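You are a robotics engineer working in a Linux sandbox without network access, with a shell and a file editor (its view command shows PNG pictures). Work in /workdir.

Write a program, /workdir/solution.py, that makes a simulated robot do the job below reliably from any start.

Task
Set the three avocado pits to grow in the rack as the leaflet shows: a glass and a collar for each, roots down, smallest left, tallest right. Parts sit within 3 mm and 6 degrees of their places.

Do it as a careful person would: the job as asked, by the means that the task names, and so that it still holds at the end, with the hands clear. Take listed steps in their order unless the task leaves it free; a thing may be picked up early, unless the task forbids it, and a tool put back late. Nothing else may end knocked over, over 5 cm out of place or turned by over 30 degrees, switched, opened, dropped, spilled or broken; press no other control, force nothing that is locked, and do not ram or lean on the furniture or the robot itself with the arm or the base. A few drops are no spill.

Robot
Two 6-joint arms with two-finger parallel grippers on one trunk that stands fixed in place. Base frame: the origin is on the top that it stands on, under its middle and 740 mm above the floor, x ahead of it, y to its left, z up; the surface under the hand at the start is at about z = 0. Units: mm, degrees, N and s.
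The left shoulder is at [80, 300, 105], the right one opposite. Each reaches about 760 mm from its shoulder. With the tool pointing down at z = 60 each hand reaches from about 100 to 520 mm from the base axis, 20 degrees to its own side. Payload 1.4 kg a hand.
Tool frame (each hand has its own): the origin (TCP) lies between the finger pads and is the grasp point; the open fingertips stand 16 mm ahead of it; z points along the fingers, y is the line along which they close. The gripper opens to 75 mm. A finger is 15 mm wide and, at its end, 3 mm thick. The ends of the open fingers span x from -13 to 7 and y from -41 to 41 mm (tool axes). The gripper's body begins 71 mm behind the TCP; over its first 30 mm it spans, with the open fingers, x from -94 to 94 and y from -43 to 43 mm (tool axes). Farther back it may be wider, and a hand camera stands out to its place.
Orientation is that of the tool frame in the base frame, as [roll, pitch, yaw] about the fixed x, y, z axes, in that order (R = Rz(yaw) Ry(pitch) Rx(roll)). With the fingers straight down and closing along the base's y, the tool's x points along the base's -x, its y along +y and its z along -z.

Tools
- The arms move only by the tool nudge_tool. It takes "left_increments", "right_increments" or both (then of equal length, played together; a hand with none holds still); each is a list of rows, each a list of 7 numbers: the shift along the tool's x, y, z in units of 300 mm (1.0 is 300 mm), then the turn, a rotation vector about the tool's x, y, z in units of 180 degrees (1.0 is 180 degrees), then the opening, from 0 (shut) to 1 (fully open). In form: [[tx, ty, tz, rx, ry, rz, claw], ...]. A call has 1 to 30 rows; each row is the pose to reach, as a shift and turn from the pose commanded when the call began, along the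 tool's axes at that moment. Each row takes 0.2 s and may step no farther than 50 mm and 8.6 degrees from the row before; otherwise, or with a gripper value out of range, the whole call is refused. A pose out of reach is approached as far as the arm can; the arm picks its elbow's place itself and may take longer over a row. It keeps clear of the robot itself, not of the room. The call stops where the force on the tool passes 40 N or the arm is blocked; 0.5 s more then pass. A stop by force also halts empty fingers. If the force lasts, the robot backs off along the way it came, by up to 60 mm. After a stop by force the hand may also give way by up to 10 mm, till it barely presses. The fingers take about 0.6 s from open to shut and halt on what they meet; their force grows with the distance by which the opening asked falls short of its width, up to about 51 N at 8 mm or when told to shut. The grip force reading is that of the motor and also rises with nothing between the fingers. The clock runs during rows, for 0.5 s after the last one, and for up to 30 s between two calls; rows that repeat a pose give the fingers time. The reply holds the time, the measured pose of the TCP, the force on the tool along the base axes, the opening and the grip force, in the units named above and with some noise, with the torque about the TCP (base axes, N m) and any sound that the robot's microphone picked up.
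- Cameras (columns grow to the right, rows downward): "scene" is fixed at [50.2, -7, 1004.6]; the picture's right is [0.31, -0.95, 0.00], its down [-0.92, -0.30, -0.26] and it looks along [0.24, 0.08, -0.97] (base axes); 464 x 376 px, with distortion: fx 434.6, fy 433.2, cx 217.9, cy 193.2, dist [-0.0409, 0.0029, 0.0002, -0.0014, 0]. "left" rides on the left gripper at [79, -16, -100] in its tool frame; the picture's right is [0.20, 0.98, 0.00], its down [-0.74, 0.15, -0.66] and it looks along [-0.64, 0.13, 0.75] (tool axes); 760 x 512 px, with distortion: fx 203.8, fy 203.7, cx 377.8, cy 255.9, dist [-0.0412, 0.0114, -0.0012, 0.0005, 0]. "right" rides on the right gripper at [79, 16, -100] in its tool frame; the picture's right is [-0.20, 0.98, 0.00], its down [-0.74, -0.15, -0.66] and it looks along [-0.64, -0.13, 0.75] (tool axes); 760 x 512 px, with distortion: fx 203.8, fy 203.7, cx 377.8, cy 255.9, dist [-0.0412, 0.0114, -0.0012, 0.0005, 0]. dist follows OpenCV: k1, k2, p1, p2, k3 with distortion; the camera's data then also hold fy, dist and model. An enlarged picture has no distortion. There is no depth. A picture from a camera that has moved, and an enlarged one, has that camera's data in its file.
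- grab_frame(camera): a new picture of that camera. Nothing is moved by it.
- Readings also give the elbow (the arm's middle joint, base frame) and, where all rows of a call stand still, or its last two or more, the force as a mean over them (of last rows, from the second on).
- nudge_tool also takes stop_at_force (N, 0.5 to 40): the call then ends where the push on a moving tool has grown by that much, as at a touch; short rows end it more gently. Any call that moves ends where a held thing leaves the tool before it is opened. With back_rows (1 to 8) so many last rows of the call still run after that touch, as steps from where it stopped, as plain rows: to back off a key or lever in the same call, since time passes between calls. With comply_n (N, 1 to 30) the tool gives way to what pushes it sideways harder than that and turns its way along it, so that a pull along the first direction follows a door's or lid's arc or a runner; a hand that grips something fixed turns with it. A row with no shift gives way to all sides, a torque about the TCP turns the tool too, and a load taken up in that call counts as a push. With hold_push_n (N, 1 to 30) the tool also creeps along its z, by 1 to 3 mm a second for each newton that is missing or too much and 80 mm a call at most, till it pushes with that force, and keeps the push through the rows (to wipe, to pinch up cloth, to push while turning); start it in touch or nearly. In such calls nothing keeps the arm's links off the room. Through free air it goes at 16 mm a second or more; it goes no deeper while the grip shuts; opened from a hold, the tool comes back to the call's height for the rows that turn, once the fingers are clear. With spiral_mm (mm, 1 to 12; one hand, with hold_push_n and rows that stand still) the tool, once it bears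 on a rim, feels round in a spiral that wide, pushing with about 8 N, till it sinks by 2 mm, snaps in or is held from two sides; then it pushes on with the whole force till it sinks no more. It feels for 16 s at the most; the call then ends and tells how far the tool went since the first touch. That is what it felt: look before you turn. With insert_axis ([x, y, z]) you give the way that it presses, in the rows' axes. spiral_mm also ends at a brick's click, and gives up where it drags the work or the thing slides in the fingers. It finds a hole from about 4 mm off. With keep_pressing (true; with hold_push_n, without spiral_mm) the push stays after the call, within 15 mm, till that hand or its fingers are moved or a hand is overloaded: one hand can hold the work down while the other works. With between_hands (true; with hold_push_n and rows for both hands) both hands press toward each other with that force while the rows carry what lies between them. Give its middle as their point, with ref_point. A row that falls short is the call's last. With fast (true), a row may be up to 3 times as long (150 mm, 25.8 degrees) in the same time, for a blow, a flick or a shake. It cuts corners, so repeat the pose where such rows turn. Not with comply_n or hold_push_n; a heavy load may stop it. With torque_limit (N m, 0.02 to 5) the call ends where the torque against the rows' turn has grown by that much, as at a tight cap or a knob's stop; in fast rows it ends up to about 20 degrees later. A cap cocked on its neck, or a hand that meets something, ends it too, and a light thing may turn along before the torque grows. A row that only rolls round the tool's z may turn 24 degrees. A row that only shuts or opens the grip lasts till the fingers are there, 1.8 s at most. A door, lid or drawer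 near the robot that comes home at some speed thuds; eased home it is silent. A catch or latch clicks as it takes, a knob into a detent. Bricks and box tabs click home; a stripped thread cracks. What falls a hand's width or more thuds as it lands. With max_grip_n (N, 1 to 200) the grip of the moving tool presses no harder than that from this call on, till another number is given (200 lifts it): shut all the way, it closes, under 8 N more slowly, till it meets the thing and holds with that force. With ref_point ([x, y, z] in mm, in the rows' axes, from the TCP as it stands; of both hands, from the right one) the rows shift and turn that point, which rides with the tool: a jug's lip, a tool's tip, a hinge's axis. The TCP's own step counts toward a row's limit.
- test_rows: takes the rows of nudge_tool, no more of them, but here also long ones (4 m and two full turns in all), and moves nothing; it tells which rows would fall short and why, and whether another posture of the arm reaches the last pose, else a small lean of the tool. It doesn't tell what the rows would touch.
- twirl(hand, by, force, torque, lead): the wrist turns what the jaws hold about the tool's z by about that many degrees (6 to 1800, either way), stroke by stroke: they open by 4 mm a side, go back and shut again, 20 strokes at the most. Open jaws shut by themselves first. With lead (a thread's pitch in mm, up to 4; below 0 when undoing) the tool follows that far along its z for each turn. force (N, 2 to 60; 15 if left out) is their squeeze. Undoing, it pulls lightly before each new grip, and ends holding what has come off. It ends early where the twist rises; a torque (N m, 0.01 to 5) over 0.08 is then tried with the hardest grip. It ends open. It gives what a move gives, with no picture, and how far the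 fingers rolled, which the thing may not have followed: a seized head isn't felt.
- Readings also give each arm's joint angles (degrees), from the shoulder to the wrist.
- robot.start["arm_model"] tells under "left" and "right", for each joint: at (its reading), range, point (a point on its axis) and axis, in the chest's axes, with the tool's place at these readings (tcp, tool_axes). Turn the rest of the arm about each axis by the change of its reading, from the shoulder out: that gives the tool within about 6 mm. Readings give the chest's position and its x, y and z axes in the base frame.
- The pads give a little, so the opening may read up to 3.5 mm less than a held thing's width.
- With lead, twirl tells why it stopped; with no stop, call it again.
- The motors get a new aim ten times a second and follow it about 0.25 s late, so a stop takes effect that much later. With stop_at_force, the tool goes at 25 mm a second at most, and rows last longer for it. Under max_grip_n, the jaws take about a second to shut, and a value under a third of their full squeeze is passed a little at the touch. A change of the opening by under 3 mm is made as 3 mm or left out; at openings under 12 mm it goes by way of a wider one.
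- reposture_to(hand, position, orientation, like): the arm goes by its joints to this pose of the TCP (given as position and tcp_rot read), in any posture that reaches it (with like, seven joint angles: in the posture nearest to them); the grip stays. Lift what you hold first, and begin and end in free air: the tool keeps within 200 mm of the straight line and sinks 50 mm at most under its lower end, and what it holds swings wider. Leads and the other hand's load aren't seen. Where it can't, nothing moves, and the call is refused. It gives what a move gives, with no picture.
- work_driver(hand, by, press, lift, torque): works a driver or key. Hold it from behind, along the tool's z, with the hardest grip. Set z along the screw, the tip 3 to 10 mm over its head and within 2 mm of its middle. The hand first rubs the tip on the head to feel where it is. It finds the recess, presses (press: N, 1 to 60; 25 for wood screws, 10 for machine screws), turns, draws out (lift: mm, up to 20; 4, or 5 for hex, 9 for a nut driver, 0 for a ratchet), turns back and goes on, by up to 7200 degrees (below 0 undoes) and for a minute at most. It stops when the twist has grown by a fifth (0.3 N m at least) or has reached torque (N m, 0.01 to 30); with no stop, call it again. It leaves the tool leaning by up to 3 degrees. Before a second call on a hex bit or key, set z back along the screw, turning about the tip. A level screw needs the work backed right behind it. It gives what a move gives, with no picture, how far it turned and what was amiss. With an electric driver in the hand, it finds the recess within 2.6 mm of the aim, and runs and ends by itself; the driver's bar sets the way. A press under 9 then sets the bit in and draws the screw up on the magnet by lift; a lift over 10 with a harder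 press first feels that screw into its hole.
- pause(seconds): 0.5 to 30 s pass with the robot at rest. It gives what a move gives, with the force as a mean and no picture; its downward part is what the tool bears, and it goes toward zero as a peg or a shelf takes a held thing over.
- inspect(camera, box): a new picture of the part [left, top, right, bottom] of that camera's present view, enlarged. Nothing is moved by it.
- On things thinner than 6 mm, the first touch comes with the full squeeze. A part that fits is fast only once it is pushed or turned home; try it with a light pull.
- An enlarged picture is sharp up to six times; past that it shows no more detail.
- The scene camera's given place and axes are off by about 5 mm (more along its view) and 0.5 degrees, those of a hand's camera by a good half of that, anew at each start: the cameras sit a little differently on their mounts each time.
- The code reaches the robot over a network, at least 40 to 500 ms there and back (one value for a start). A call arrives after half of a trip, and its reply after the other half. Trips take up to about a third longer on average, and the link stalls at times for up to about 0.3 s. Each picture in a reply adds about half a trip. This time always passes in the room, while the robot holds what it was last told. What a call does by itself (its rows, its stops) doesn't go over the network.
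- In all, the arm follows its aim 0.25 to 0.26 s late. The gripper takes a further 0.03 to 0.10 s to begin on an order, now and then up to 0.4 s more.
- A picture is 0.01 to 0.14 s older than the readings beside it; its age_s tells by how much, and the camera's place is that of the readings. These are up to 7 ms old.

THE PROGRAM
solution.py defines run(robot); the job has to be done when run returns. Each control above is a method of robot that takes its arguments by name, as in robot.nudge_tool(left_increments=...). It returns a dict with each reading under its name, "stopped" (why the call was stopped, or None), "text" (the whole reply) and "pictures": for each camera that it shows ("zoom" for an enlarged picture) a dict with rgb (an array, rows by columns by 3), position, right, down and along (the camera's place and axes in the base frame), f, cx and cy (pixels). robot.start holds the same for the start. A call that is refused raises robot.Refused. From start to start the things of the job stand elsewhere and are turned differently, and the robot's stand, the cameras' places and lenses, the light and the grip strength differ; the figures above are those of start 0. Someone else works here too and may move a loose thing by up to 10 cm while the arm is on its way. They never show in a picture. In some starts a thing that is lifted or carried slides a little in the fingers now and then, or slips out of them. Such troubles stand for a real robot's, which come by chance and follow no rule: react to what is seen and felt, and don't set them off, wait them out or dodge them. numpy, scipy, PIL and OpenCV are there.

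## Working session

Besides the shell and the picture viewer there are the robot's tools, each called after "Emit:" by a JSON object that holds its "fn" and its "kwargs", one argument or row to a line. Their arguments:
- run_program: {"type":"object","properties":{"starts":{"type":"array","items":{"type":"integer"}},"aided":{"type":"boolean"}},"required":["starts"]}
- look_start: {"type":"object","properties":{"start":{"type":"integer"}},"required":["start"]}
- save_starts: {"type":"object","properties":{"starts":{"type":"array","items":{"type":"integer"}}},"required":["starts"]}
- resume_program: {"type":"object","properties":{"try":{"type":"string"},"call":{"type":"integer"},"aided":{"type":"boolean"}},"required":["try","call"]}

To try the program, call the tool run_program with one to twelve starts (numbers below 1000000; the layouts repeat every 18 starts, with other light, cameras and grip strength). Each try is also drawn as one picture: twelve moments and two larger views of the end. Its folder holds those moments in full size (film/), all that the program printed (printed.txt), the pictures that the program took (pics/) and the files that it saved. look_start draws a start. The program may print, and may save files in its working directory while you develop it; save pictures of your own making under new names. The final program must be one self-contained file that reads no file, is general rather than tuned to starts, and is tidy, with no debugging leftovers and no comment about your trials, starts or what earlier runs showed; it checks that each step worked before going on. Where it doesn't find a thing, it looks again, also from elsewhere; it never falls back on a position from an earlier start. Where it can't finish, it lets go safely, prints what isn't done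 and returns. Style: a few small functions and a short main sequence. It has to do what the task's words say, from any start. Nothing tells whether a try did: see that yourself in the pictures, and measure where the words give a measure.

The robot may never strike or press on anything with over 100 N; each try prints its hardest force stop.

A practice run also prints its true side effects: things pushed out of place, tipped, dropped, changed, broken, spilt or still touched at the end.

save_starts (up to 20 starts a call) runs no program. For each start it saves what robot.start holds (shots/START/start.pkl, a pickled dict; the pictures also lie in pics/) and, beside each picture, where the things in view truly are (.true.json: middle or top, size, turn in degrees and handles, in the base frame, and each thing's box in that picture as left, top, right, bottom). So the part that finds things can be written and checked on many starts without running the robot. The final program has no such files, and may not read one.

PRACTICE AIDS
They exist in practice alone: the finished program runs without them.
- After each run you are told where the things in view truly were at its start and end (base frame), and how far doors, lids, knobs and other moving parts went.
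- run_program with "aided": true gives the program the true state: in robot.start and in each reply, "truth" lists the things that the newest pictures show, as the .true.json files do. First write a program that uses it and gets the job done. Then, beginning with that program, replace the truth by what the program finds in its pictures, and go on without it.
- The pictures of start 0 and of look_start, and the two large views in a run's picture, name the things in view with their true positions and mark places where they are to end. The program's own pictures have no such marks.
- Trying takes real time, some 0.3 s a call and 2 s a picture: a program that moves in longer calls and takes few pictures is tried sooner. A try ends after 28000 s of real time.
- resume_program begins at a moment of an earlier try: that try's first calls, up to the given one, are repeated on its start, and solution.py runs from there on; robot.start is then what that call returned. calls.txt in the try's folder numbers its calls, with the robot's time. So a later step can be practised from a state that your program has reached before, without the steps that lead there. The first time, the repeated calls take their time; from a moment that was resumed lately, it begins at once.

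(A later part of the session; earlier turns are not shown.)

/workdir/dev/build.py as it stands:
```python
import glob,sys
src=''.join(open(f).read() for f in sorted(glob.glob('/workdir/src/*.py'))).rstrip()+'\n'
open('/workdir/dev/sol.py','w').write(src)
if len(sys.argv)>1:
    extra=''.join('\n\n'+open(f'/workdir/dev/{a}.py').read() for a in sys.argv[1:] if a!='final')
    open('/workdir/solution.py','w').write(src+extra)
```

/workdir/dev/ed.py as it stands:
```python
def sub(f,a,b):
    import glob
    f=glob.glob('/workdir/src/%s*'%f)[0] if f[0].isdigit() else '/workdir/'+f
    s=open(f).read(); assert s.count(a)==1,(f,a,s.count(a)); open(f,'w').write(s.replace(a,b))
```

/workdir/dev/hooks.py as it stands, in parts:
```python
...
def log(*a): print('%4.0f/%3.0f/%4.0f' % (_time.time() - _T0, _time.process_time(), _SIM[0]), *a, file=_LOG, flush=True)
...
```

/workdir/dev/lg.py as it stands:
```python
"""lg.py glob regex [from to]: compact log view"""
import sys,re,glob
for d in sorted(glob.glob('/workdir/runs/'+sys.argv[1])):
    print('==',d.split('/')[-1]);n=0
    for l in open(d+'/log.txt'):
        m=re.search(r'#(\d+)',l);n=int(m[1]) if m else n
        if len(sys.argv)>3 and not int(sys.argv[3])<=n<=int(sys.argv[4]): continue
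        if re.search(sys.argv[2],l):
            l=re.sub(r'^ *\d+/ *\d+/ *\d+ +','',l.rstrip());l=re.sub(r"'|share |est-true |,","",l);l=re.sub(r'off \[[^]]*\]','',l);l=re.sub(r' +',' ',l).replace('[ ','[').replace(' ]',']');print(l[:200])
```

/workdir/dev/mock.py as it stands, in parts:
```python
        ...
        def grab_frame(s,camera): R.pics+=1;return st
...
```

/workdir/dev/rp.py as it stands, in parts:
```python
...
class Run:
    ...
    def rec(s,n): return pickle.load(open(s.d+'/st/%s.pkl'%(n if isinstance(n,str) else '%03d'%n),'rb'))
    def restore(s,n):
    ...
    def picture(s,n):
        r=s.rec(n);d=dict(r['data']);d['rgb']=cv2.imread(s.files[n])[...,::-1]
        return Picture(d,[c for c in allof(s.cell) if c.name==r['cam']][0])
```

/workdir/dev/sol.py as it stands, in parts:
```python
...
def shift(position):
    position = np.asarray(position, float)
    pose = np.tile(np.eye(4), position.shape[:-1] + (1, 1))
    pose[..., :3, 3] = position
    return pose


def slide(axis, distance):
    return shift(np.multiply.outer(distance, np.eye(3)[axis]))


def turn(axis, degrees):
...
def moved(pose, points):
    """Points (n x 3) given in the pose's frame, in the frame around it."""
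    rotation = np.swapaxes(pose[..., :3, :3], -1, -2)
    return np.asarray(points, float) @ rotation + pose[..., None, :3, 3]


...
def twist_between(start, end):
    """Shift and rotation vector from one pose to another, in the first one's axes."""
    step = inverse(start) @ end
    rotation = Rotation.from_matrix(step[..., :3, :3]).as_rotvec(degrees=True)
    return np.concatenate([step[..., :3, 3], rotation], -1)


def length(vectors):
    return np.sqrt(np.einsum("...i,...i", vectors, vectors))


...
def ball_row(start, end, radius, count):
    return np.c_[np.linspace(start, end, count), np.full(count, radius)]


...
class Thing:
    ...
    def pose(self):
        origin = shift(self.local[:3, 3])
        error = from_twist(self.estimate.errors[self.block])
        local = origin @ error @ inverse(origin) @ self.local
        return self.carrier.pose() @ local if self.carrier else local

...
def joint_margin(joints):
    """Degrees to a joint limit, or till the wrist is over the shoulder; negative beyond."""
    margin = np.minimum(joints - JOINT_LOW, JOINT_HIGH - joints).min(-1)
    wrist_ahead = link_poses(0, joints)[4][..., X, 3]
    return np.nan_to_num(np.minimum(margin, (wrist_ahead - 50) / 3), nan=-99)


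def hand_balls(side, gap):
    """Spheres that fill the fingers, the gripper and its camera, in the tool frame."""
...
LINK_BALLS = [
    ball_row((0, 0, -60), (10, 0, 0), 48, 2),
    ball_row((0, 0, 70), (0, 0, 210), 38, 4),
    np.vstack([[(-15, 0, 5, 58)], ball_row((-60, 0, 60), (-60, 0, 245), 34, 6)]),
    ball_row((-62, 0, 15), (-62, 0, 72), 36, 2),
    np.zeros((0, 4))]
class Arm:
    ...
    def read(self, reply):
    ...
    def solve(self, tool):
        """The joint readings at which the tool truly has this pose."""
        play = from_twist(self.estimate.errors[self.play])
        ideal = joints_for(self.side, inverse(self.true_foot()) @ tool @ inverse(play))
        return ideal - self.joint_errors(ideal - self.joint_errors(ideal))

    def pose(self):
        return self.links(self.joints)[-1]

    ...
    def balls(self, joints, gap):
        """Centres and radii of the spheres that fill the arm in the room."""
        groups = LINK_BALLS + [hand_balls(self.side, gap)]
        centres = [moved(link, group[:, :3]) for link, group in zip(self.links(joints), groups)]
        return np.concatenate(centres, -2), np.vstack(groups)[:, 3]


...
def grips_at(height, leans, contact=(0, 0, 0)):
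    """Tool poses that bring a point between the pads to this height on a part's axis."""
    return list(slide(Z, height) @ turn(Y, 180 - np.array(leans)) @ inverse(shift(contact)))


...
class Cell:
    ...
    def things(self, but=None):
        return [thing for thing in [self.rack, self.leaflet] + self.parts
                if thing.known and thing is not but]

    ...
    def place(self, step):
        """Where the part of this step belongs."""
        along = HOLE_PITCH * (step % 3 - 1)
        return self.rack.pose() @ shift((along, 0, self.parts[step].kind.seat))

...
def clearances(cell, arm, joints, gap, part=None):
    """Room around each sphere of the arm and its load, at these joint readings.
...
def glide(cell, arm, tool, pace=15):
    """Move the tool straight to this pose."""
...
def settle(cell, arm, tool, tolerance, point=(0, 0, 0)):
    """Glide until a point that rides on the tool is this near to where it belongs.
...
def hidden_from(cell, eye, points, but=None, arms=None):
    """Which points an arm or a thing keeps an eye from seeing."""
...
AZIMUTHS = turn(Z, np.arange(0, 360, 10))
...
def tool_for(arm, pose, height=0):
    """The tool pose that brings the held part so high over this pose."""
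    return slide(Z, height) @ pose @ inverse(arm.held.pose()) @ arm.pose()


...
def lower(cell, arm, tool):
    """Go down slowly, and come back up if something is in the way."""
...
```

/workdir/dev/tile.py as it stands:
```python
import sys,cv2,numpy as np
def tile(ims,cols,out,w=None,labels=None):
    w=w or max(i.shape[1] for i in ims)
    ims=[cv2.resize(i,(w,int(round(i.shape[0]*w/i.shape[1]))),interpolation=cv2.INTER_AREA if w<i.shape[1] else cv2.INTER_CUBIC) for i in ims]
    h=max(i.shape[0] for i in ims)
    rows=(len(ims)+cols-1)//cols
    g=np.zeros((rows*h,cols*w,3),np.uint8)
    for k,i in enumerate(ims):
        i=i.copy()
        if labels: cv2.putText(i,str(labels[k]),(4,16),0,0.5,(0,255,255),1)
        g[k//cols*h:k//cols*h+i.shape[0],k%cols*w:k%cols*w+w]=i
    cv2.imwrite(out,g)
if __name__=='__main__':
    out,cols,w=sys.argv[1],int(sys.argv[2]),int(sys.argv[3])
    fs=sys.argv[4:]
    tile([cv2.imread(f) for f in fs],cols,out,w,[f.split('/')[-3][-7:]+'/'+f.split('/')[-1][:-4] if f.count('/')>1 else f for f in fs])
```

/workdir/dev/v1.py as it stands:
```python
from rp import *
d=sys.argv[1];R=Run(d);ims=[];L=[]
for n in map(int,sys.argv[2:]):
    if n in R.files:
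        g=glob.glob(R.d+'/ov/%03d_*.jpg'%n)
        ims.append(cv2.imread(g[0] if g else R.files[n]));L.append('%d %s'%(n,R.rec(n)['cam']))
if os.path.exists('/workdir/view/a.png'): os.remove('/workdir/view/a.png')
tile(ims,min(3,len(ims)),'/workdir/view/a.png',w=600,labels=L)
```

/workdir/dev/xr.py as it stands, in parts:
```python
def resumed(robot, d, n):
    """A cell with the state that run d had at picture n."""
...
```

Emit:
{"fn": "resume_program", "kwargs": {
  "try": "022_start14",
  "call": 218,
  "aided": true
}}

```text
start 14: the program ran to its end; ended at 324 s after 27 calls; force stops 0; side effects: nursery glass2 broken; picture: runs/023_start14/film.png
truly, at the start (base frame, mm): sprouting rack middle [289.0, 7.0, 41.0], turned -78.0 degrees; tall glass middle [346.0, 203.0, 45.0], turned -74.0 degrees; pit collar middle [98.0, 117.0, 12.0], turned 80.0 degrees; tall glass middle [435.0, 110.0, 45.0], turned -166.0 degrees; pit collar middle [247.0, 261.0, 12.0], turned -115.0 degrees; tall glass middle [444.0, 255.0, 45.0], turned -83.0 degrees; pit collar middle [362.0, 309.0, 12.0], turned -89.0 degrees; split avocado pit middle [289.0, -218.0, 17.0], turned 48.0 degrees; budding avocado pit middle [129.0, -152.0, 17.0], turned -3.0 degrees; leafy avocado pit middle [418.0, -188.0, 17.0], turned 39.0 degrees; red cup middle [342.0, 424.0, 23.0], turned -90.0 degrees; cup lid middle [432.0, 420.0, 11.0], turned -90.0 degrees; cup lid middle [252.0, 416.0, 11.0], turned -90.0 degrees; purple cup middle [432.0, 513.0, 23.0], turned -90.0 degrees; white cup middle [342.0, 513.0, 23.0], turned -90.0 degrees; cup lid middle [252.0, 509.0, 11.0], turned -90.0 degrees
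truly, at the end (base frame, mm): sprouting rack middle [282.0, 16.0, 41.0], turned -74.0 degrees; tall glass middle [282.0, 16.0, 65.0], turned -94.0 degrees; pit collar middle [98.0, 117.0, 12.0], turned 80.0 degrees; tall glass middle [303.0, -59.0, 65.0], turned -148.0 degrees; pit collar middle [247.0, 261.0, 12.0], turned -115.0 degrees; tall glass middle [-8653.0, 5747.0, -60695.0], turned -138.0 degrees; pit collar middle [499.0, -200.0, 13.0], turned 97.0 degrees; split avocado pit middle [289.0, -218.0, 17.0], turned 48.0 degrees; budding avocado pit middle [129.0, -152.0, 17.0], turned -3.0 degrees; leafy avocado pit middle [418.0, -188.0, 17.0], turned 39.0 degrees; cup lid middle [252.0, 416.0, 11.0], turned -90.0 degrees; red cup middle [342.0, 424.0, 23.0], turned -90.0 degrees; pit nursery leaflet middle [632.0, -38.0, 133.0], turned -96.0 degrees; cup lid middle [432.0, 420.0, 11.0], turned -90.0 degrees; cup lid middle [252.0, 509.0, 11.0], turned -90.0 degrees; white cup middle [342.0, 513.0, 23.0], turned -90.0 degrees
```

```bash
cd /workdir; ls runs | tail -1; grep -c TRIAL runs/023*/log.txt; head -8 runs/023*/log.txt | cut -c1-200; tail -6 runs/023*/log.txt | cut -c1-200
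```

```text
023_start14
12
 212/  0/   0 TRIAL 0 [ 0. -0.  0.]
 216/  1/ 294    #1 {'stopped': "stopped in row 5 (left hand): the force on the tool changed by as much as was asked; the commanded pose now lies on the row's line, as far along as the tool got", 'sto
 216/  1/ 294   #1 l run 5 at [274.1  83.5 120.6] err [ 0.9 -0.4  2.6] F [-0.8 -0.1  2.8] gap 52.1 {'stop_at_force': 18}
 217/  1/ 295   #2 l glide 2 at [273.7  84.  130.7] err [ 0.4  0.1 -1.2] F [-1.4  0.9 -1.4] gap 52.1 
 217/  1/ 295 TRIAL 1 [ 0.1 -0.3  0. ]
 219/  1/ 297   #3 l run 4 at [273.8  82.9 120.4] err [ 0.5 -0.8  2.4] F [-0.1  1.8  8.8] gap 52.1 {'stop_at_force': 18}
 221/  1/ 298   #4 l glide 2 at [272.3  84.1 128.5] err [-1.   0.2 -3.4] F [-0.4  0.9 -1.2] gap 52.1 
 221/  1/ 298 TRIAL 2 [ 0.7  0.5 -0. ]
    ~~~~~~^^^^^^^^^^^^^^^^^^^^^^^^^^^^^^^^^^^^^^^^^^^^^^^^^^
  File "solution.py", line 910, in follow
    raise Setback(f"the {arm.name} arm fell short: {stopped}")
<run_path>.Setback: the left arm fell short: stopped in row 2 (left hand): the held thing left the tool; the commanded pose is now the measured one

 265/  1/ 323 END [('tall ', 0), ('tall ', 0)]
```

```bash
cd /workdir; grep -v glide runs/023*/log.txt | sed -e 's/the commanded pose.*heard/ heard/' -e 's/the force on the tool changed by as much as was asked.*/CHANGED/' | cut -c15-170 | head -40;  grep glide runs/023*/log.txt | tail -3 | cut -c1-150
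```

```text
TRIAL 0 [ 0. -0.  0.]
   #1 {'stopped': "stopped in row 5 (left hand): CHANGED
  #1 l run 5 at [274.1  83.5 120.6] err [ 0.9 -0.4  2.6] F [-0.8 -0.1  2.8] gap 52.1 {'stop_at_force': 18}
TRIAL 1 [ 0.1 -0.3  0. ]
  #3 l run 4 at [273.8  82.9 120.4] err [ 0.5 -0.8  2.4] F [-0.1  1.8  8.8] gap 52.1 {'stop_at_force': 18}
TRIAL 2 [ 0.7  0.5 -0. ]
  #5 l run 3 at [274.9  83.6 120.9] err [ 1.  -0.7  2.9] F [-0.6 -0.5  5.2] gap 52.1 {'stop_at_force': 18}
TRIAL 3 [-0.6 -0.3  0. ]
  #7 l run 4 at [273.7  82.9 120.7] err [ 1.  -0.7  2.7] F [-0.1  1.2  4.3] gap 52.1 {'stop_at_force': 18}
TRIAL 4 [-1.2 -0.1 -0. ]
  #9 l run 3 at [273.5  82.5 120.2] err [ 1.5 -1.3  2.3] F [0.3 0.4 7.2] gap 52.1 {'stop_at_force': 18}
TRIAL 5 [-0.4 -0.3 -0. ]
  #11 l run 3 at [273.2  83.  120.6] err [ 0.4 -0.6  2.7] F [-0.2  0.1  3.3] gap 52.1 {'stop_at_force': 18}
TRIAL 6 [ 0.2  0.5 -0. ]
  #13 l run 3 at [274.   83.9 120.3] err [ 0.5 -0.5  2.4] F [0.1 0.4 6.6] gap 52.1 {'stop_at_force': 18}
TRIAL 7 [ 0.7 -0.3  0. ]
  #15 l run 4 at [274.1  83.  120.4] err [ 0.2 -0.6  2.4] F [ 0.1 -0.1  5.7] gap 52.0 {'stop_at_force': 18}
TRIAL 8 [ 0.5  0.  -0. ]
  #17 l run 3 at [274.1  83.5 120.6] err [ 0.4 -0.5  2.6] F [ 0.7 -0.5  3.8] gap 52.0 {'stop_at_force': 18}
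TRIAL 9 [-0.5 -0.2  0. ]
  #19 l run 3 at [273.3  83.  120.6] err [ 0.5 -0.6  2.6] F [ 0.4 -0.3  4.7] gap 52.0 {'stop_at_force': 18}
TRIAL 10 [-0.5 -0.1 -0. ]
  #21 l run 3 at [273.5  82.7 120.5] err [ 0.8 -1.1  2.5] F [-0.4  0.3  6.2] gap 52.0 {'stop_at_force': 18}
TRIAL 11 [0.3 0.1 0. ]
  #23 l run 3 at [273.4  83.6 120.4] err [-0.1 -0.4  2.4] F [-0.2 -0.5  4.9] gap 52.0 {'stop_at_force': 18}
   #24 {'stopped': 'stopped in row 2 (left hand): the held thing left the tool;  heard': 'crash, thud', 'stopped in row 2 (left hand)': 'the held thing left
SETBACK #24 the left arm fell short: stopped in row 2 (left hand): the held thing left the tool; the commanded pose is now the measured one
CRASH Traceback (most recent call last):
on.py", line 1755, in run
robot)
^^^^^^
on.py", line 1669, in run
^^^^^^^^^^^^^^^^^^^^^^^^^^^
l, arm, np.vstack([arm.joints, joints]), pace)
^^^^^^^^^^^^^^^^^^^^^^^^^^^^^^^^^^^^^^^^^^^^^^
on.py", line 910, in follow
ack(f"the {arm.name} arm fell short: {stopped}")
back: the left arm fell short: stopped in row 2 (left hand): the held thing left the tool; the commanded pose is now the measured one

END [('tall ', 0), ('tall ', 0)]
 262/  1/ 323   #24 l glide 2 at [273.7  84.1 130.3] err [ 0.4  0.2 -1.7] F [ 1.6 -1.   1.1] gap 35.0 
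    glide(cell,arm,tool_for(arm,seat,12))
  File "solution.py", line 920, in glide
```

```bash
cd /workdir/dev && cat > x4.py <<'E'
PH=[('rot7',turn(Z,7),-2,40),('nopress',np.eye(4),2.5,40),('tilt2.5',turn(X,2.5),-1,30),('base',np.eye(4),-2,40)]
def run(robot):
    cell=resumed(robot,'022_start14','216');arm=cell.arms[0];part=arm.held;arm.read(robot.start)
    az=AZIMUTHS[np.argmin([length(twist_between(part.pose(),cell.place(3)@a)[3:]) for a in AZIMUTHS])]
    seat=cell.place(3)@az;rng=np.random.default_rng(1)
    def tr(): log('TRUTH',[(t['name'][:8],t['centre'],t['yaw'],t['tilt']) for t in robot.grab_frame(camera='left')['truth'] if length(np.array(t['centre'][:2])-(273,83))<20 or 'rack' in t['name']])
    for name,M,h,n in PH:
        settle(cell,arm,tool_for(arm,seat@M,12),.5);glide(cell,arm,tool_for(arm,seat@M,12));tr()
        for k in range(n):
            off=rng.normal(0,.5,3)*(1,1,0)
            log('TRIAL',name,k,off)
            lower(cell,arm,shift(off)@tool_for(arm,seat@M,h))
            glide(cell,arm,tool_for(arm,seat@M,12))
E
python3 build.py xr x4 hooks
```

```text
(no output)
```

Emit:
{"fn": "resume_program", "kwargs": {
  "try": "022_start14",
  "call": 218,
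  "aided": true
}}

```text
start 14: the program ran to its end; ended at 676 s after 325 calls; force stops 0; side effects: nursery collar2 is still touched; picture: runs/024_start14/film.png
truly, at the start (base frame, mm): sprouting rack middle [289.0, 7.0, 41.0], turned -78.0 degrees; tall glass middle [346.0, 203.0, 45.0], turned -74.0 degrees; pit collar middle [98.0, 117.0, 12.0], turned 80.0 degrees; tall glass middle [435.0, 110.0, 45.0], turned -166.0 degrees; pit collar middle [247.0, 261.0, 12.0], turned -115.0 degrees; tall glass middle [444.0, 255.0, 45.0], turned -83.0 degrees; pit collar middle [362.0, 309.0, 12.0], turned -89.0 degrees; split avocado pit middle [289.0, -218.0, 17.0], turned 48.0 degrees; budding avocado pit middle [129.0, -152.0, 17.0], turned -3.0 degrees; leafy avocado pit middle [418.0, -188.0, 17.0], turned 39.0 degrees; red cup middle [342.0, 424.0, 23.0], turned -90.0 degrees; cup lid middle [432.0, 420.0, 11.0], turned -90.0 degrees; cup lid middle [252.0, 416.0, 11.0], turned -90.0 degrees; purple cup middle [432.0, 513.0, 23.0], turned -90.0 degrees; white cup middle [342.0, 513.0, 23.0], turned -90.0 degrees; cup lid middle [252.0, 509.0, 11.0], turned -90.0 degrees
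truly, at the end (base frame, mm): sprouting rack middle [289.0, 7.0, 41.0], turned -78.0 degrees; tall glass middle [289.0, 6.0, 65.0], turned -93.0 degrees; pit collar middle [98.0, 117.0, 12.0], turned 80.0 degrees; tall glass middle [306.0, -68.0, 65.0], turned -154.0 degrees; pit collar middle [247.0, 261.0, 12.0], turned -115.0 degrees; tall glass middle [274.0, 83.0, 65.0], turned -136.0 degrees; pit collar middle [274.0, 83.0, 116.0], turned 176.0 degrees; split avocado pit middle [289.0, -218.0, 17.0], turned 48.0 degrees; budding avocado pit middle [129.0, -152.0, 17.0], turned -3.0 degrees; leafy avocado pit middle [418.0, -188.0, 17.0], turned 39.0 degrees; pit nursery leaflet middle [587.0, -39.0, 133.0], turned -93.0 degrees; cup lid middle [252.0, 416.0, 11.0], turned -90.0 degrees; red cup middle [342.0, 424.0, 23.0], turned -90.0 degrees; cup lid middle [432.0, 420.0, 11.0], turned -90.0 degrees; cup lid middle [252.0, 509.0, 11.0], turned -90.0 degrees; white cup middle [342.0, 513.0, 23.0], turned -90.0 degrees
```

```bash
cd /workdir; f=runs/024*/log.txt; grep TRUTH $f | cut -c15-220; grep TRIAL $f | tail -1; grep ' l [rg]' $f | tail -3 | cut -c15-140
```

```text
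TRUTH [('sproutin', [289.0, 7.0, 41.0], -78.0, 0), ('tall gla', [273.0, 83.0, 65.0], -138.0, 0), ('pit coll', [274.0, 83.0, 124.0], 180.0, 1)]
TRUTH [('sproutin', [289.0, 7.0, 41.0], -78.0, 0), ('tall gla', [274.0, 83.0, 65.0], -139.0, 0), ('pit coll', [273.0, 84.0, 124.0], 175.0, 0)]
TRUTH [('sproutin', [289.0, 7.0, 41.0], -78.0, 0), ('tall gla', [274.0, 83.0, 65.0], -139.0, 0), ('pit coll', [273.0, 84.0, 124.0], 175.0, 2)]
TRUTH [('sproutin', [289.0, 7.0, 41.0], -78.0, 0), ('tall gla', [274.0, 83.0, 65.0], -137.0, 0), ('pit coll', [273.0, 83.0, 124.0], 175.0, 2)]
 518/  2/ 673 TRIAL base 39 [0.  0.4 0. ]
  #316 l glide 2 at [272.9  84.1 127.3] err [-0.5  0.1 -4.6] F [-0.4  0.9 -1.3] gap 51.7 
  #317 l run 3 at [274.   83.4 122.9] err [ 0.7 -0.9  4.9] F [-2.6  2.1 13.4] gap 51.7 {'stop_at_force': 18}
  #318 l glide 2 at [273.4  84.4 127.1] err [-0.   0.4 -4.8] F [-1.4  1.2 -1.7] gap 51.7 
```

```bash
cd /workdir/dev && python3 - <<'E'
from ed import sub
sub('80','lower(cell, arm, tool_for(arm, seat(), -2))','lower(cell, arm, tool_for(arm, seat(), 2))')
sub('80','lower(cell, arm, tool_for(arm, rest, -1))','lower(cell, arm, tool_for(arm, rest, 1))')
sub('80','tool[Z, 3] > 7:','tool[Z, 3] > 4.5:')
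E
cd ..; python3 dev/lg.py '022_start15' '.' 354 364 | cut -c1-150;  python3 dev/lg.py '022_start15' 'IDENT' 364 450 | cut -c1-150; cd dev; python3 v1.py 022_start15 359 360 361 362 363
```

```text
== 022_start15
#354 r let_go 5 at [247.6 -88.2 136.6] err [-0.4 -1.2 -2.5] F [-1.4 0.5 -0.4] gap 49.9
#355 r glide 6 at [237.2 -139.7 165.3] err [1.2 0.2 -1.1] F [0.6 0.9 -0.4] gap 49.9
#356 l collar3 [0.99] n 67 [4.4 -1. -0.] tilt 0.3/0
#356 l split pit6 [0.97] n 47 [4.8 -0.7 -0.2] tilt 3.0/1
#357 r collar3 [0.74 0.74 0.94] n 45 [4.5 -1. -0.] tilt 0.4/0
#357 r split pit6 [0.97] n 34 [4.8 -0.6 -0.] tilt 3.1/1
#358 s collar3 [0.99] n 46 [4.2 -0.8 -0.1] tilt 0.4/0
#358 s split pit6 [0.93] n 31 [4.5 -0.2 -0.] tilt 3.4/1
CHECK #358 split pit True [1.7 0.1 0.4] [4.5 -0.2 -0.] tilt 3.4/1
#359 s rack [0.98] n 61 [4.2 0.9 0.1] tilt 0.3/0
#359 s budding pit7 [0.97] n 101 [11.1 -2.4 0.8] tilt 90.0/90
#359 s leafy pit8 [0.94] n 109 [10.5 4.7 0.8] tilt 89.8/90
#359 s collar4 [0.99] n 38 [4.7 1.5 0.4] tilt 0.1/0
#359 s collar5 [0.98] n 86 [4. 3.1 0.8] tilt 0.1/0
#359 s split pit6 [0.90] n 30 [4.4 -0.1 -0.1] tilt 4.0/1
STEP #359 7 rack [325.4 -69.1] 8.0
PICK #359 right budding pit lean 82 [245.3 -355.5 17.8]
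#360 l travel 17 at [318.2 304.8 455.9] err [0.3 1.8 -0.7] F [0.3 -0.4 0.2] gap 67.9
#361 r travel 26 at [255.2 -369.2 92.5] err [0.6 0.8 1.2] F [-0.3 0.5 -0.9] gap 49.9
#362 s rack [0.69 0.69 0.68] n 83 [4.2 0.9 0.1] tilt 0.3/0
#362 s budding pit7 [0.92] n 93 [11.1 -2.4 0.8] tilt 90.0/90
#362 s leafy pit8 [0.00] n 0 [10.5 4.7 0.8] tilt 89.8/90
#362 s collar4 [1.00] n 66 [4.7 1.5 0.4] tilt 0.1/0
#362 s collar5 [0.97] n 113 [4.1 3.1 0.9] tilt 0.1/0
#362 s split pit6 [0.97] n 30 [4.4 -0.1 -0.1] tilt 3.9/1
#363 s rack [0.66 0.68 0.66] n 81 [4.2 0.9 0.1] tilt 0.3/0
SETBACK #363 the rack isnt where it was
#364 r glide 3 at [255.8 -370.4 121.2] err [0.6 -1.2 -1.3] F [1.4 -0.7 0.5] gap 49.9
SETBACK #364 a pose is out of the right arms reach
== 022_start15
IDENT #372 [320. -72.] 2 [29.] rejected rack
IDENT #374 [266. -78.] 4 [-416.] rejected rack
IDENT #376 [356. -66.] 2 [-567.] rejected rack
IDENT #383 [326. -66.] 2 [6.] rejected rack
IDENT #385 [266. -78.] 2 [-513.] rejected rack
IDENT #387 [182. -144.] 4 [-618.] rejected rack
IDENT #394 [326. -72.] 3 [-109.] rejected rack
IDENT #396 [182. -132.] 5 [-539.] rejected rack
IDENT #398 [254. -78.] 3 [-641.] rejected rack
IDENT #404 [326. -72.] 3 [-41.] rejected rack
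IDENT #406 [158. -90.] 7 [-333.] rejected rack
IDENT #408 [242. -78.] 6 [-428.] rejected rack
IDENT #414 [326. -72.] 2 [-159.] rejected rack
IDENT #416 [176. -72.] 6 [-432.] rejected rack
IDENT #418 [254. -78.] 4 [-581.] rejected rack
IDENT #427 [332. -66.] 2 [159.] rack tilt 0
```

View /workdir/view/a.png

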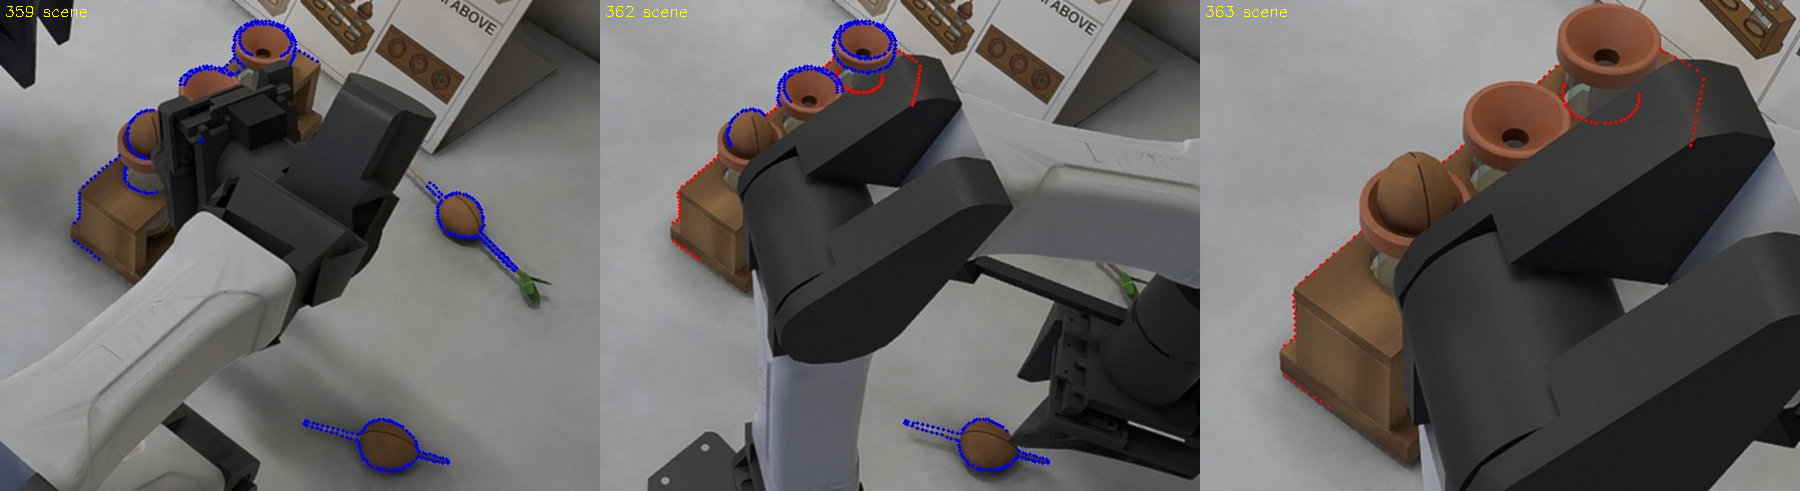

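```bash
cd /workdir; python3 dev/lg.py '022_start15' 'STEP' 0 400 | tr '\n' ';'; python3 dev/lg.py '022_start15' ' rack ' 0 40 | cut -c1-100 | head -14; cd dev; cat > v4.py <<'E'
from rp import *
def sil(R,n):
    R.restore(n);p=R.picture(n);c=R.cell;h,w=p.rgb.shape[:2]
    u,v=np.meshgrid(np.arange(0,w,2),np.arange(0,h,2));d=np.stack([(u-p.centre[0])/p.focal[0],(v-p.centre[1])/p.focal[1],u*0+1],-1).reshape(-1,3)
    for t in c.things(): t.local=None
    m=hidden_from(c,p.pose[:3,3],moved(p.pose,d*900)).reshape(u.shape).astype(np.uint8);m=cv2.resize(m,(w,h))
    im=np.clip(p.rgb[...,::-1]*1.5,0,255).astype(np.uint8).copy();cv2.drawContours(im,cv2.findContours(m,cv2.RETR_LIST,cv2.CHAIN_APPROX_NONE)[0],-1,(0,255,0),1);return im,m.mean()
ims=[];R=Run('022_start15');ims.append(sil(R,362)[0])
rng=np.random.default_rng(int(sys.argv[1]))
for d in ('022_start17','022_start14','022_start13','022_start20','022_start16'):
    R=Run(d);k=0
    for n in rng.permutation(R.ns):
        if R.rec(n)['cam']=='scene' and R.rec(n)['data']['f']<1200:
            im,m=sil(R,n)
            if m>.25: ims.append(im);break
os.remove('/workdir/view/a.png');tile(ims,3,'/workdir/view/a.png',w=600)
E
python3 build.py; python3 v4.py 0
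```

```text
== 022_start15;STEP #46 0 rack [325.9 -68.8] 7.3;STEP #106 1 rack [325.1 -69.6] 7.7;STEP #153 2 rack [325.3 -69.3] 7.9;STEP #189 3 rack [325.2 -69.3] 7.9;STEP #220 4 rack [325.3 -69.1] 8.0;STEP #268 5 rack [325.3 -69.1] 8.0;STEP #315 6 rack [325.3 -69.1] 8.0;STEP #359 7 rack [325.4 -69.1] 8.0;== 022_start15
#7 r rack [0.99] n 280 [15.3 1.7 -0.] tilt 0.3/0
#7 l rack [1.00] n 372 [13.4 1.5 -0.] tilt 0.6/0
IDENT #7 [344. -72.] 4 [647.] rack tilt 1
#8 l rack [1.00] n 370 [13.2 1.5 -0.] tilt 0.6/0
#10 r rack [0.99] n 292 [13.1 1.5 -0.] tilt 0.6/0
#12 s rack [0.00] n 0 [13.1 1.5 -0.] tilt 0.6/0
#15 l rack [1.00] n 371 [13. 1.5 -0.] tilt 0.6/0
#17 r rack [0.96] n 265 [12. 1.5 -0.] tilt 0.6/0
#19 s rack [0.00] n 0 [12. 1.5 -0.] tilt 0.6/0
#40 r rack [0.99] n 375 [5.7 0.4 0.2] tilt 0.5/0
```

View /workdir/view/a.png

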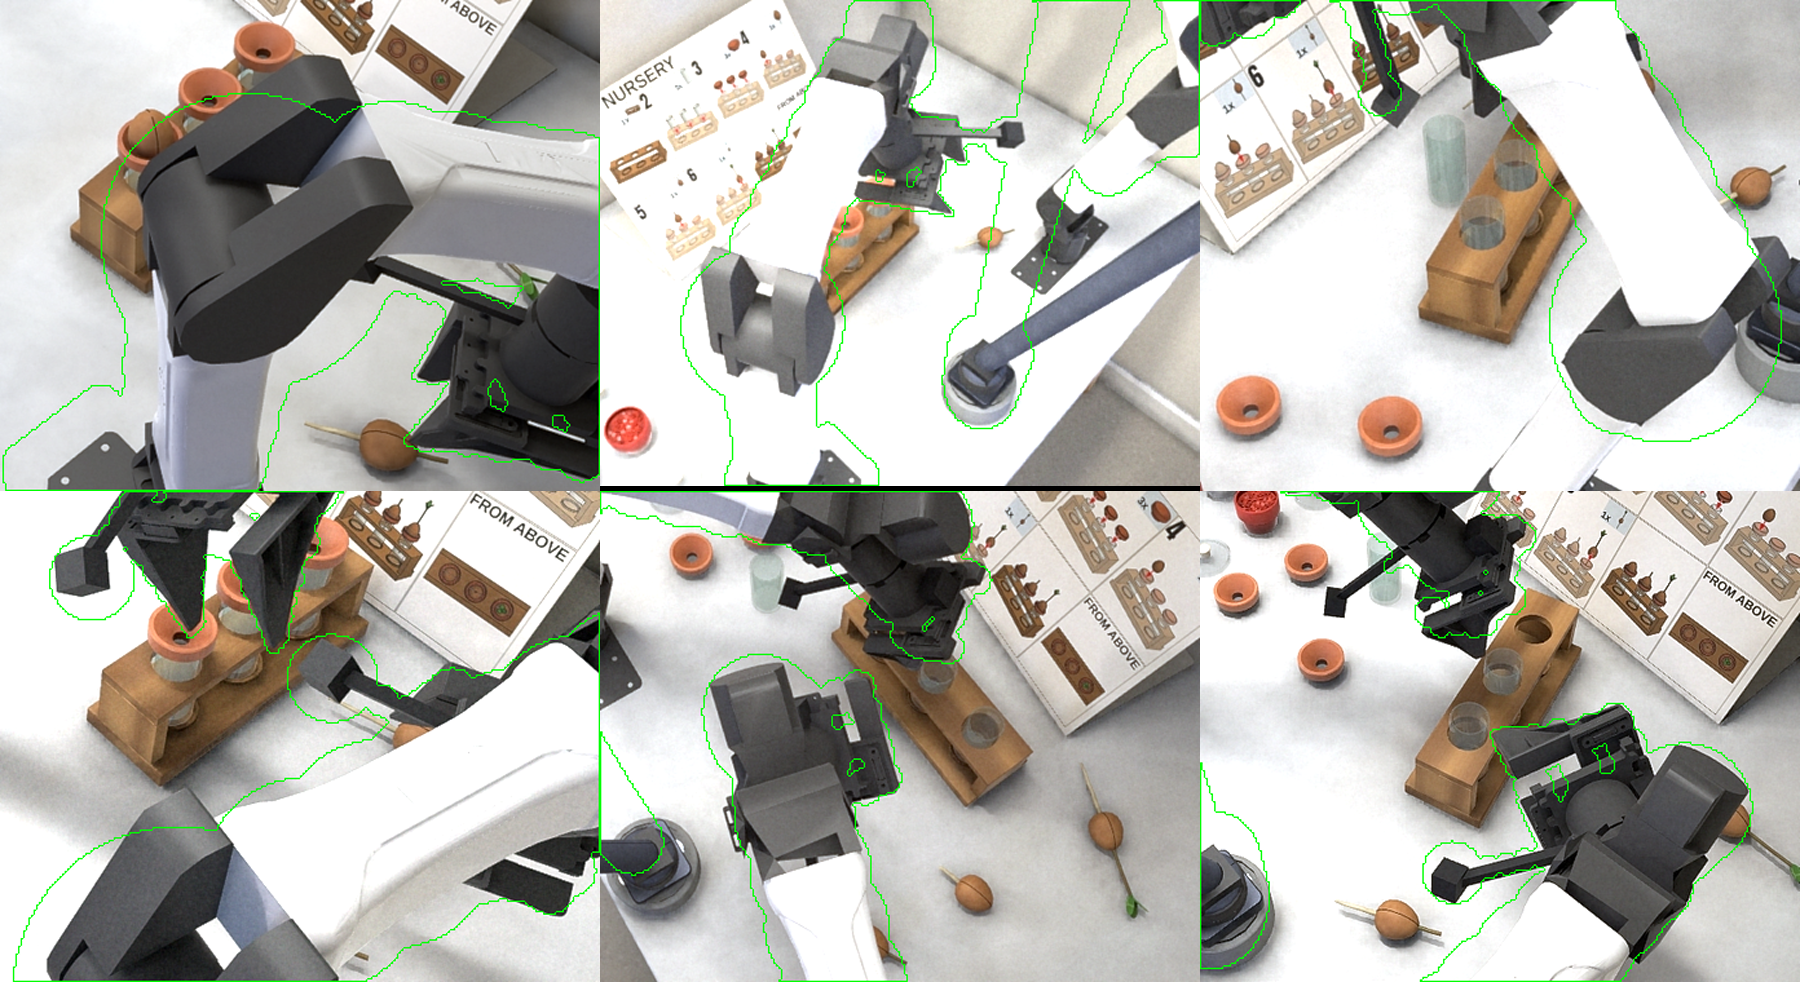

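```bash
cd /workdir/dev; python3 - <<'E'
from ed import sub
sub('30','''    np.vstack([[(-15, 0, 5, 58)], ball_row((-60, 0, 60), (-60, 0, 245), 34, 6)]),''','''    np.vstack([[(-15, 0, 5, 58), (-64, -24, 42, 34), (-64, 24, 42, 34)],
               ball_row((-60, 0, 90), (-60, 0, 245), 36, 6)]),''')
E
python3 build.py; cat > d4.py <<'E'
from rp import *
R=Run(sys.argv[1]);n=max(k for k in R.ns if k<=int(sys.argv[2]));R.restore(n);c=R.cell;part=c.parts[int(sys.argv[3])];print(part.pose()[:3,2:].T)
h=len(np.vstack(LINK_BALLS))-2
for a in c.arms:
    for g in part.kind.grips:
        tools=part.pose()@AZIMUTHS@g;passed=np.array([tools@slide(Z,-s) for s in (0,32,65)]+[slide(Z,60)@tools])
        q=a.solve(passed);m=joint_margin(q);ok=m.min(0)>-5
        lean=np.degrees(np.arctan2(-g[2,0],-g[2,2]))
        if not ok.any(): print(a.name,round(lean),'margin',m.min(0).max().round());continue
        room=clearances(c,a,q[:,ok],50,part);sc=np.minimum(room.min((0,2)),m.min(0)[ok]-7);k=sc.argmax();i,j=np.unravel_index(room[:,k].argmin(),room[:,k].shape)
        print(a.name,round(lean),'margin',m[:,ok][:,k].round(),'room',room[:,k].min(1).round(),hand_balls(a.side,50)[j-h].round() if j>=h else j,'at',a.balls(q[:,ok][i,k],50)[0][j+2].round(),'tool z',tools[ok][k][:3,2])
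E
python3 d4.py 022_start17 404 7
```

```text
[[  -0.42   -0.91    0.  ]
 [ 159.31 -218.96   17.62]]
left 75 margin -99.0
left 82 margin [ 3.  2. -3.  3.] room [-86. -65. -59. -86.] [-85. -36. -52.  11.] at [  68. -287.   51.] tool z [ 0.94 -0.28 -0.17]
left 67 margin -99.0
left 90 margin [16. 15. 13. 16.] room [-70. -58. -55. -66.] [-84.  11. -68.  12.] at [  58. -273.   55.] tool z [ 0.85 -0.39 -0.34]
left 60 margin -99.0
left -90 margin [ 8.  4. -1.  8.] room [-64. -83. -72. -55.] 9 at [  5.  -6. 115.] tool z [ 0.91 -0.42 -0.  ]
left -75 margin -52.0
left 105 margin [30. 29. 28. 30.] room [-59. -43. -28. -43.] [-84.  11. -68.  12.] at [  98. -260.  108.] tool z [ 0.33 -0.44 -0.84]
left -105 margin [11.  9.  6. 11.] room [-36. -54. -56. -34.] 13 at [ 10.  -1. 135.] tool z [ 0.76 -0.63 -0.17]
left 120 margin [33. 33. 32. 33.] room [-33. -12.  10. -17.] [-85.  36. -52.  11.] at [ 125. -253.  119.] tool z [ 0.18 -0.64 -0.75]
left -60 margin -99.0
left -120 margin [-1. -2. -4. -1.] room [-19.  -5.  -8.  15.] [-85.  36. -52.  11.] at [ 177. -114.   -8.] tool z [ 0.47 -0.77 -0.43]
left 135 margin [38. 38. 36. 26.] room [ 0. 17. -2.  9.] [  81.  -16. -103.   19.] at [243. -58.  88.] tool z [-0.52 -0.54 -0.66]
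right 75 margin [16.  9.  2. -2.] room [-27. -18.   4. -30.] [-85. -36. -52.  11.] at [ 111. -313.  129.] tool z [-0.46  0.49 -0.74]
right 82 margin [14.  7.  0. -3.] room [-24. -10.  15. -17.] [-85. -36. -52.  11.] at [ 121. -311.   78.] tool z [-0.52  0.39 -0.76]
right 67 margin [16.  9.  2. -2.] room [-37. -38. -19. -37.] [-85.  36. -52.  11.] at [ 165. -356.   23.] tool z [-0.48  0.65 -0.59]
right 90 margin [10.  5. -2. -4.] room [-18.   1.  25.  -5.] [-85. -36. -52.  11.] at [ 132. -308.   88.] tool z [-0.58  0.27 -0.77]
right 60 margin [18. 11.  4. -0.] room [-41. -48. -30. -50.] [-85. -36. -52.  11.] at [  97. -313.  110.] tool z [-0.39  0.73 -0.56]
right -90 margin [22. 14.  6.  6.] room [-1. 10. 28. 16.] [ -4. -27.  14.   2.] at [ 179. -225.    0.] tool z [-0.46  0.21 -0.87]
right -75 margin [20. 11.  3.  4.] room [-5. 18. 37. 13.] [  6. -27.  14.   2.] at [ 172. -231.   -4.] tool z [-0.46  0.49 -0.74]
right 105 margin [ 5.  1. -2. -5.] room [-98. -92. -87. -38.] 14 at [  -8. -130.  -12.] tool z [ 0.76 -0.63 -0.17]
right -105 margin [24. 16.  9.  9.] room [-4.  4. 13.  5.] 14 at [ 264. -111.  157.] tool z [-0.26 -0.17 -0.95]
right 120 margin -9.0
right -60 margin [21. 11.  3.  4.] room [-7.  9. 19. -7.] [  81.   16. -103.   19.] at [ 128. -346.   72.] tool z [-0.3   0.69 -0.66]
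right -120 margin [19. 11.  4.  4.] room [-3. 12. 22.  1.] [-4. 27. 14.  2.] at [ 141. -211.   -1.] tool z [ 0.18 -0.64 -0.75]
right 135 margin -13.0
```

```bash
cd /workdir/dev; python3 - <<'E'
from ed import sub
sub('50','''    grips = (grips_at(0.5, [75, 82, 67, 90, 60], (7, 0, 10))
             + grips_at(2, [-90, -75, 105, -105, 120, -60, -120, 135], (0.5, 0, 10)))
''','''    spare = grips_at(2, [-90, 105, -75, -105, 120, -60, -120, 135], (0.5, 0, 11))
    askew = [grip @ turn(Z, angle) for grip in spare[:5] for angle in (-25, 25)]
    grips = grips_at(0.5, [75, 82, 67, 90, 60], (7, 0, 10)) + spare + askew
''')
sub('80','''    Till the part is in the fingers, something is kept in reserve.
''','''    Till the part is in the fingers something is kept in reserve, but less after setbacks.
''')
sub('80','''    margin, reserve = joint_margin(joints).min(0), 0 if arm.held else 3
''','''    margin, reserve = joint_margin(joints).min(0), 0 if arm.held else 3 / (1 + cell.setbacks)
''')
E
python3 build.py; python3 d4.py 022_start17 404 7 | awk 'NR>14 && NR<25 || NR>37' | cut -c1-150
```

```text
left 135 margin [38. 38. 36. 26.] room [ 1. 16. -2.  9.] [  81.  -16. -103.   19.] at [243. -58.  88.] tool z [-0.52 -0.54 -0.66]
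left -90 margin [-1. -2. -3. -1.] room [-83. -82. -82. -59.] 12 at [ 25. -37.   3.] tool z [ 0.91 -0.42 -0.  ]
left -90 margin [12.  8.  3. 12.] room [-51. -57. -50. -33.] 9 at [  9.   0. 202.] tool z [ 0.89 -0.41 -0.17]
left 106 margin [26. 24. 21. 26.] room [-53. -39. -41. -50.] [-85. -36. -52.  11.] at [  71. -261.   75.] tool z [ 0.56 -0.54 -0.62]
left 106 margin [23. 21. 18. 24.] room [-52. -42. -58. -51.] 9 at [  8.  -3. 279.] tool z [ 0.56 -0.54 -0.62]
left -74 margin -37.0
left -74 margin -25.0
left -106 margin -10.0
left -106 margin [10.  7.  5. 10.] room [-15.   6.  -7. -10.] [  81.  -16. -103.   19.] at [  36. -217.   87.] tool z [ 0.56 -0.54 -0.62]
left 122 margin [29. 29. 29. 12.] room [-28.  -5.  20.  -5.] [-85. -36. -52.  11.] at [ 141. -266.  119.] tool z [-0.21 -0.46 -0.87]
right 135 margin -13.0
right -90 margin [27. 19. 11. 12.] room [ 8. 18. 22. 18.] [  6. -27.  14.   2.] at [ 184. -226.   10.] tool z [-0.16  0.07 -0.98]
right -90 margin [18. 11.  3.  3.] room [-3.  5. 24. -1.] [ -4. -27.  14.   2.] at [ 172. -234.   -2.] tool z [-0.58  0.27 -0.77]
right 106 margin [2. 2. 1. 0.] room [-7.  6. 27.  7.] [-85. -36. -52.  11.] at [ 144. -295.  101.] tool z [-0.26 -0.17 -0.95]
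right 106 margin [13.  7.  1. -3.] room [-41. -34. -19. -28.] [-85.  36. -52.  11.] at [  76. -263.   81.] tool z [ 0.46 -0.5  -0.74]
right -74 margin [25. 16.  8. 11.] room [ 4.  3.  8. 12.] [ -4.  36. -52.  11.] at [ 142. -252.  113.] tool z [-0.19  0.37 -0.91]
right -74 margin [17.  9.  1.  2.] room [-7. 12. 26. -9.] [  81.   16. -103.   19.] at [ 156. -322.  175.] tool z [-0.56  0.54 -0.62]
right -106 margin [25. 17.  9.  9.] room [ 9. 18. 29. 22.] [ -4. -27.  14.   2.] at [ 185. -217.   10.] tool z [-0.11 -0.24 -0.97]
right -106 margin [24. 16.  7.  9.] room [-2. 14. 20. 13.] [ 6. 27. 14.  2.] at [ 142. -207.   -0.] tool z [ 0.33 -0.44 -0.84]
right 122 margin -7.0
right 122 margin -5.0
```

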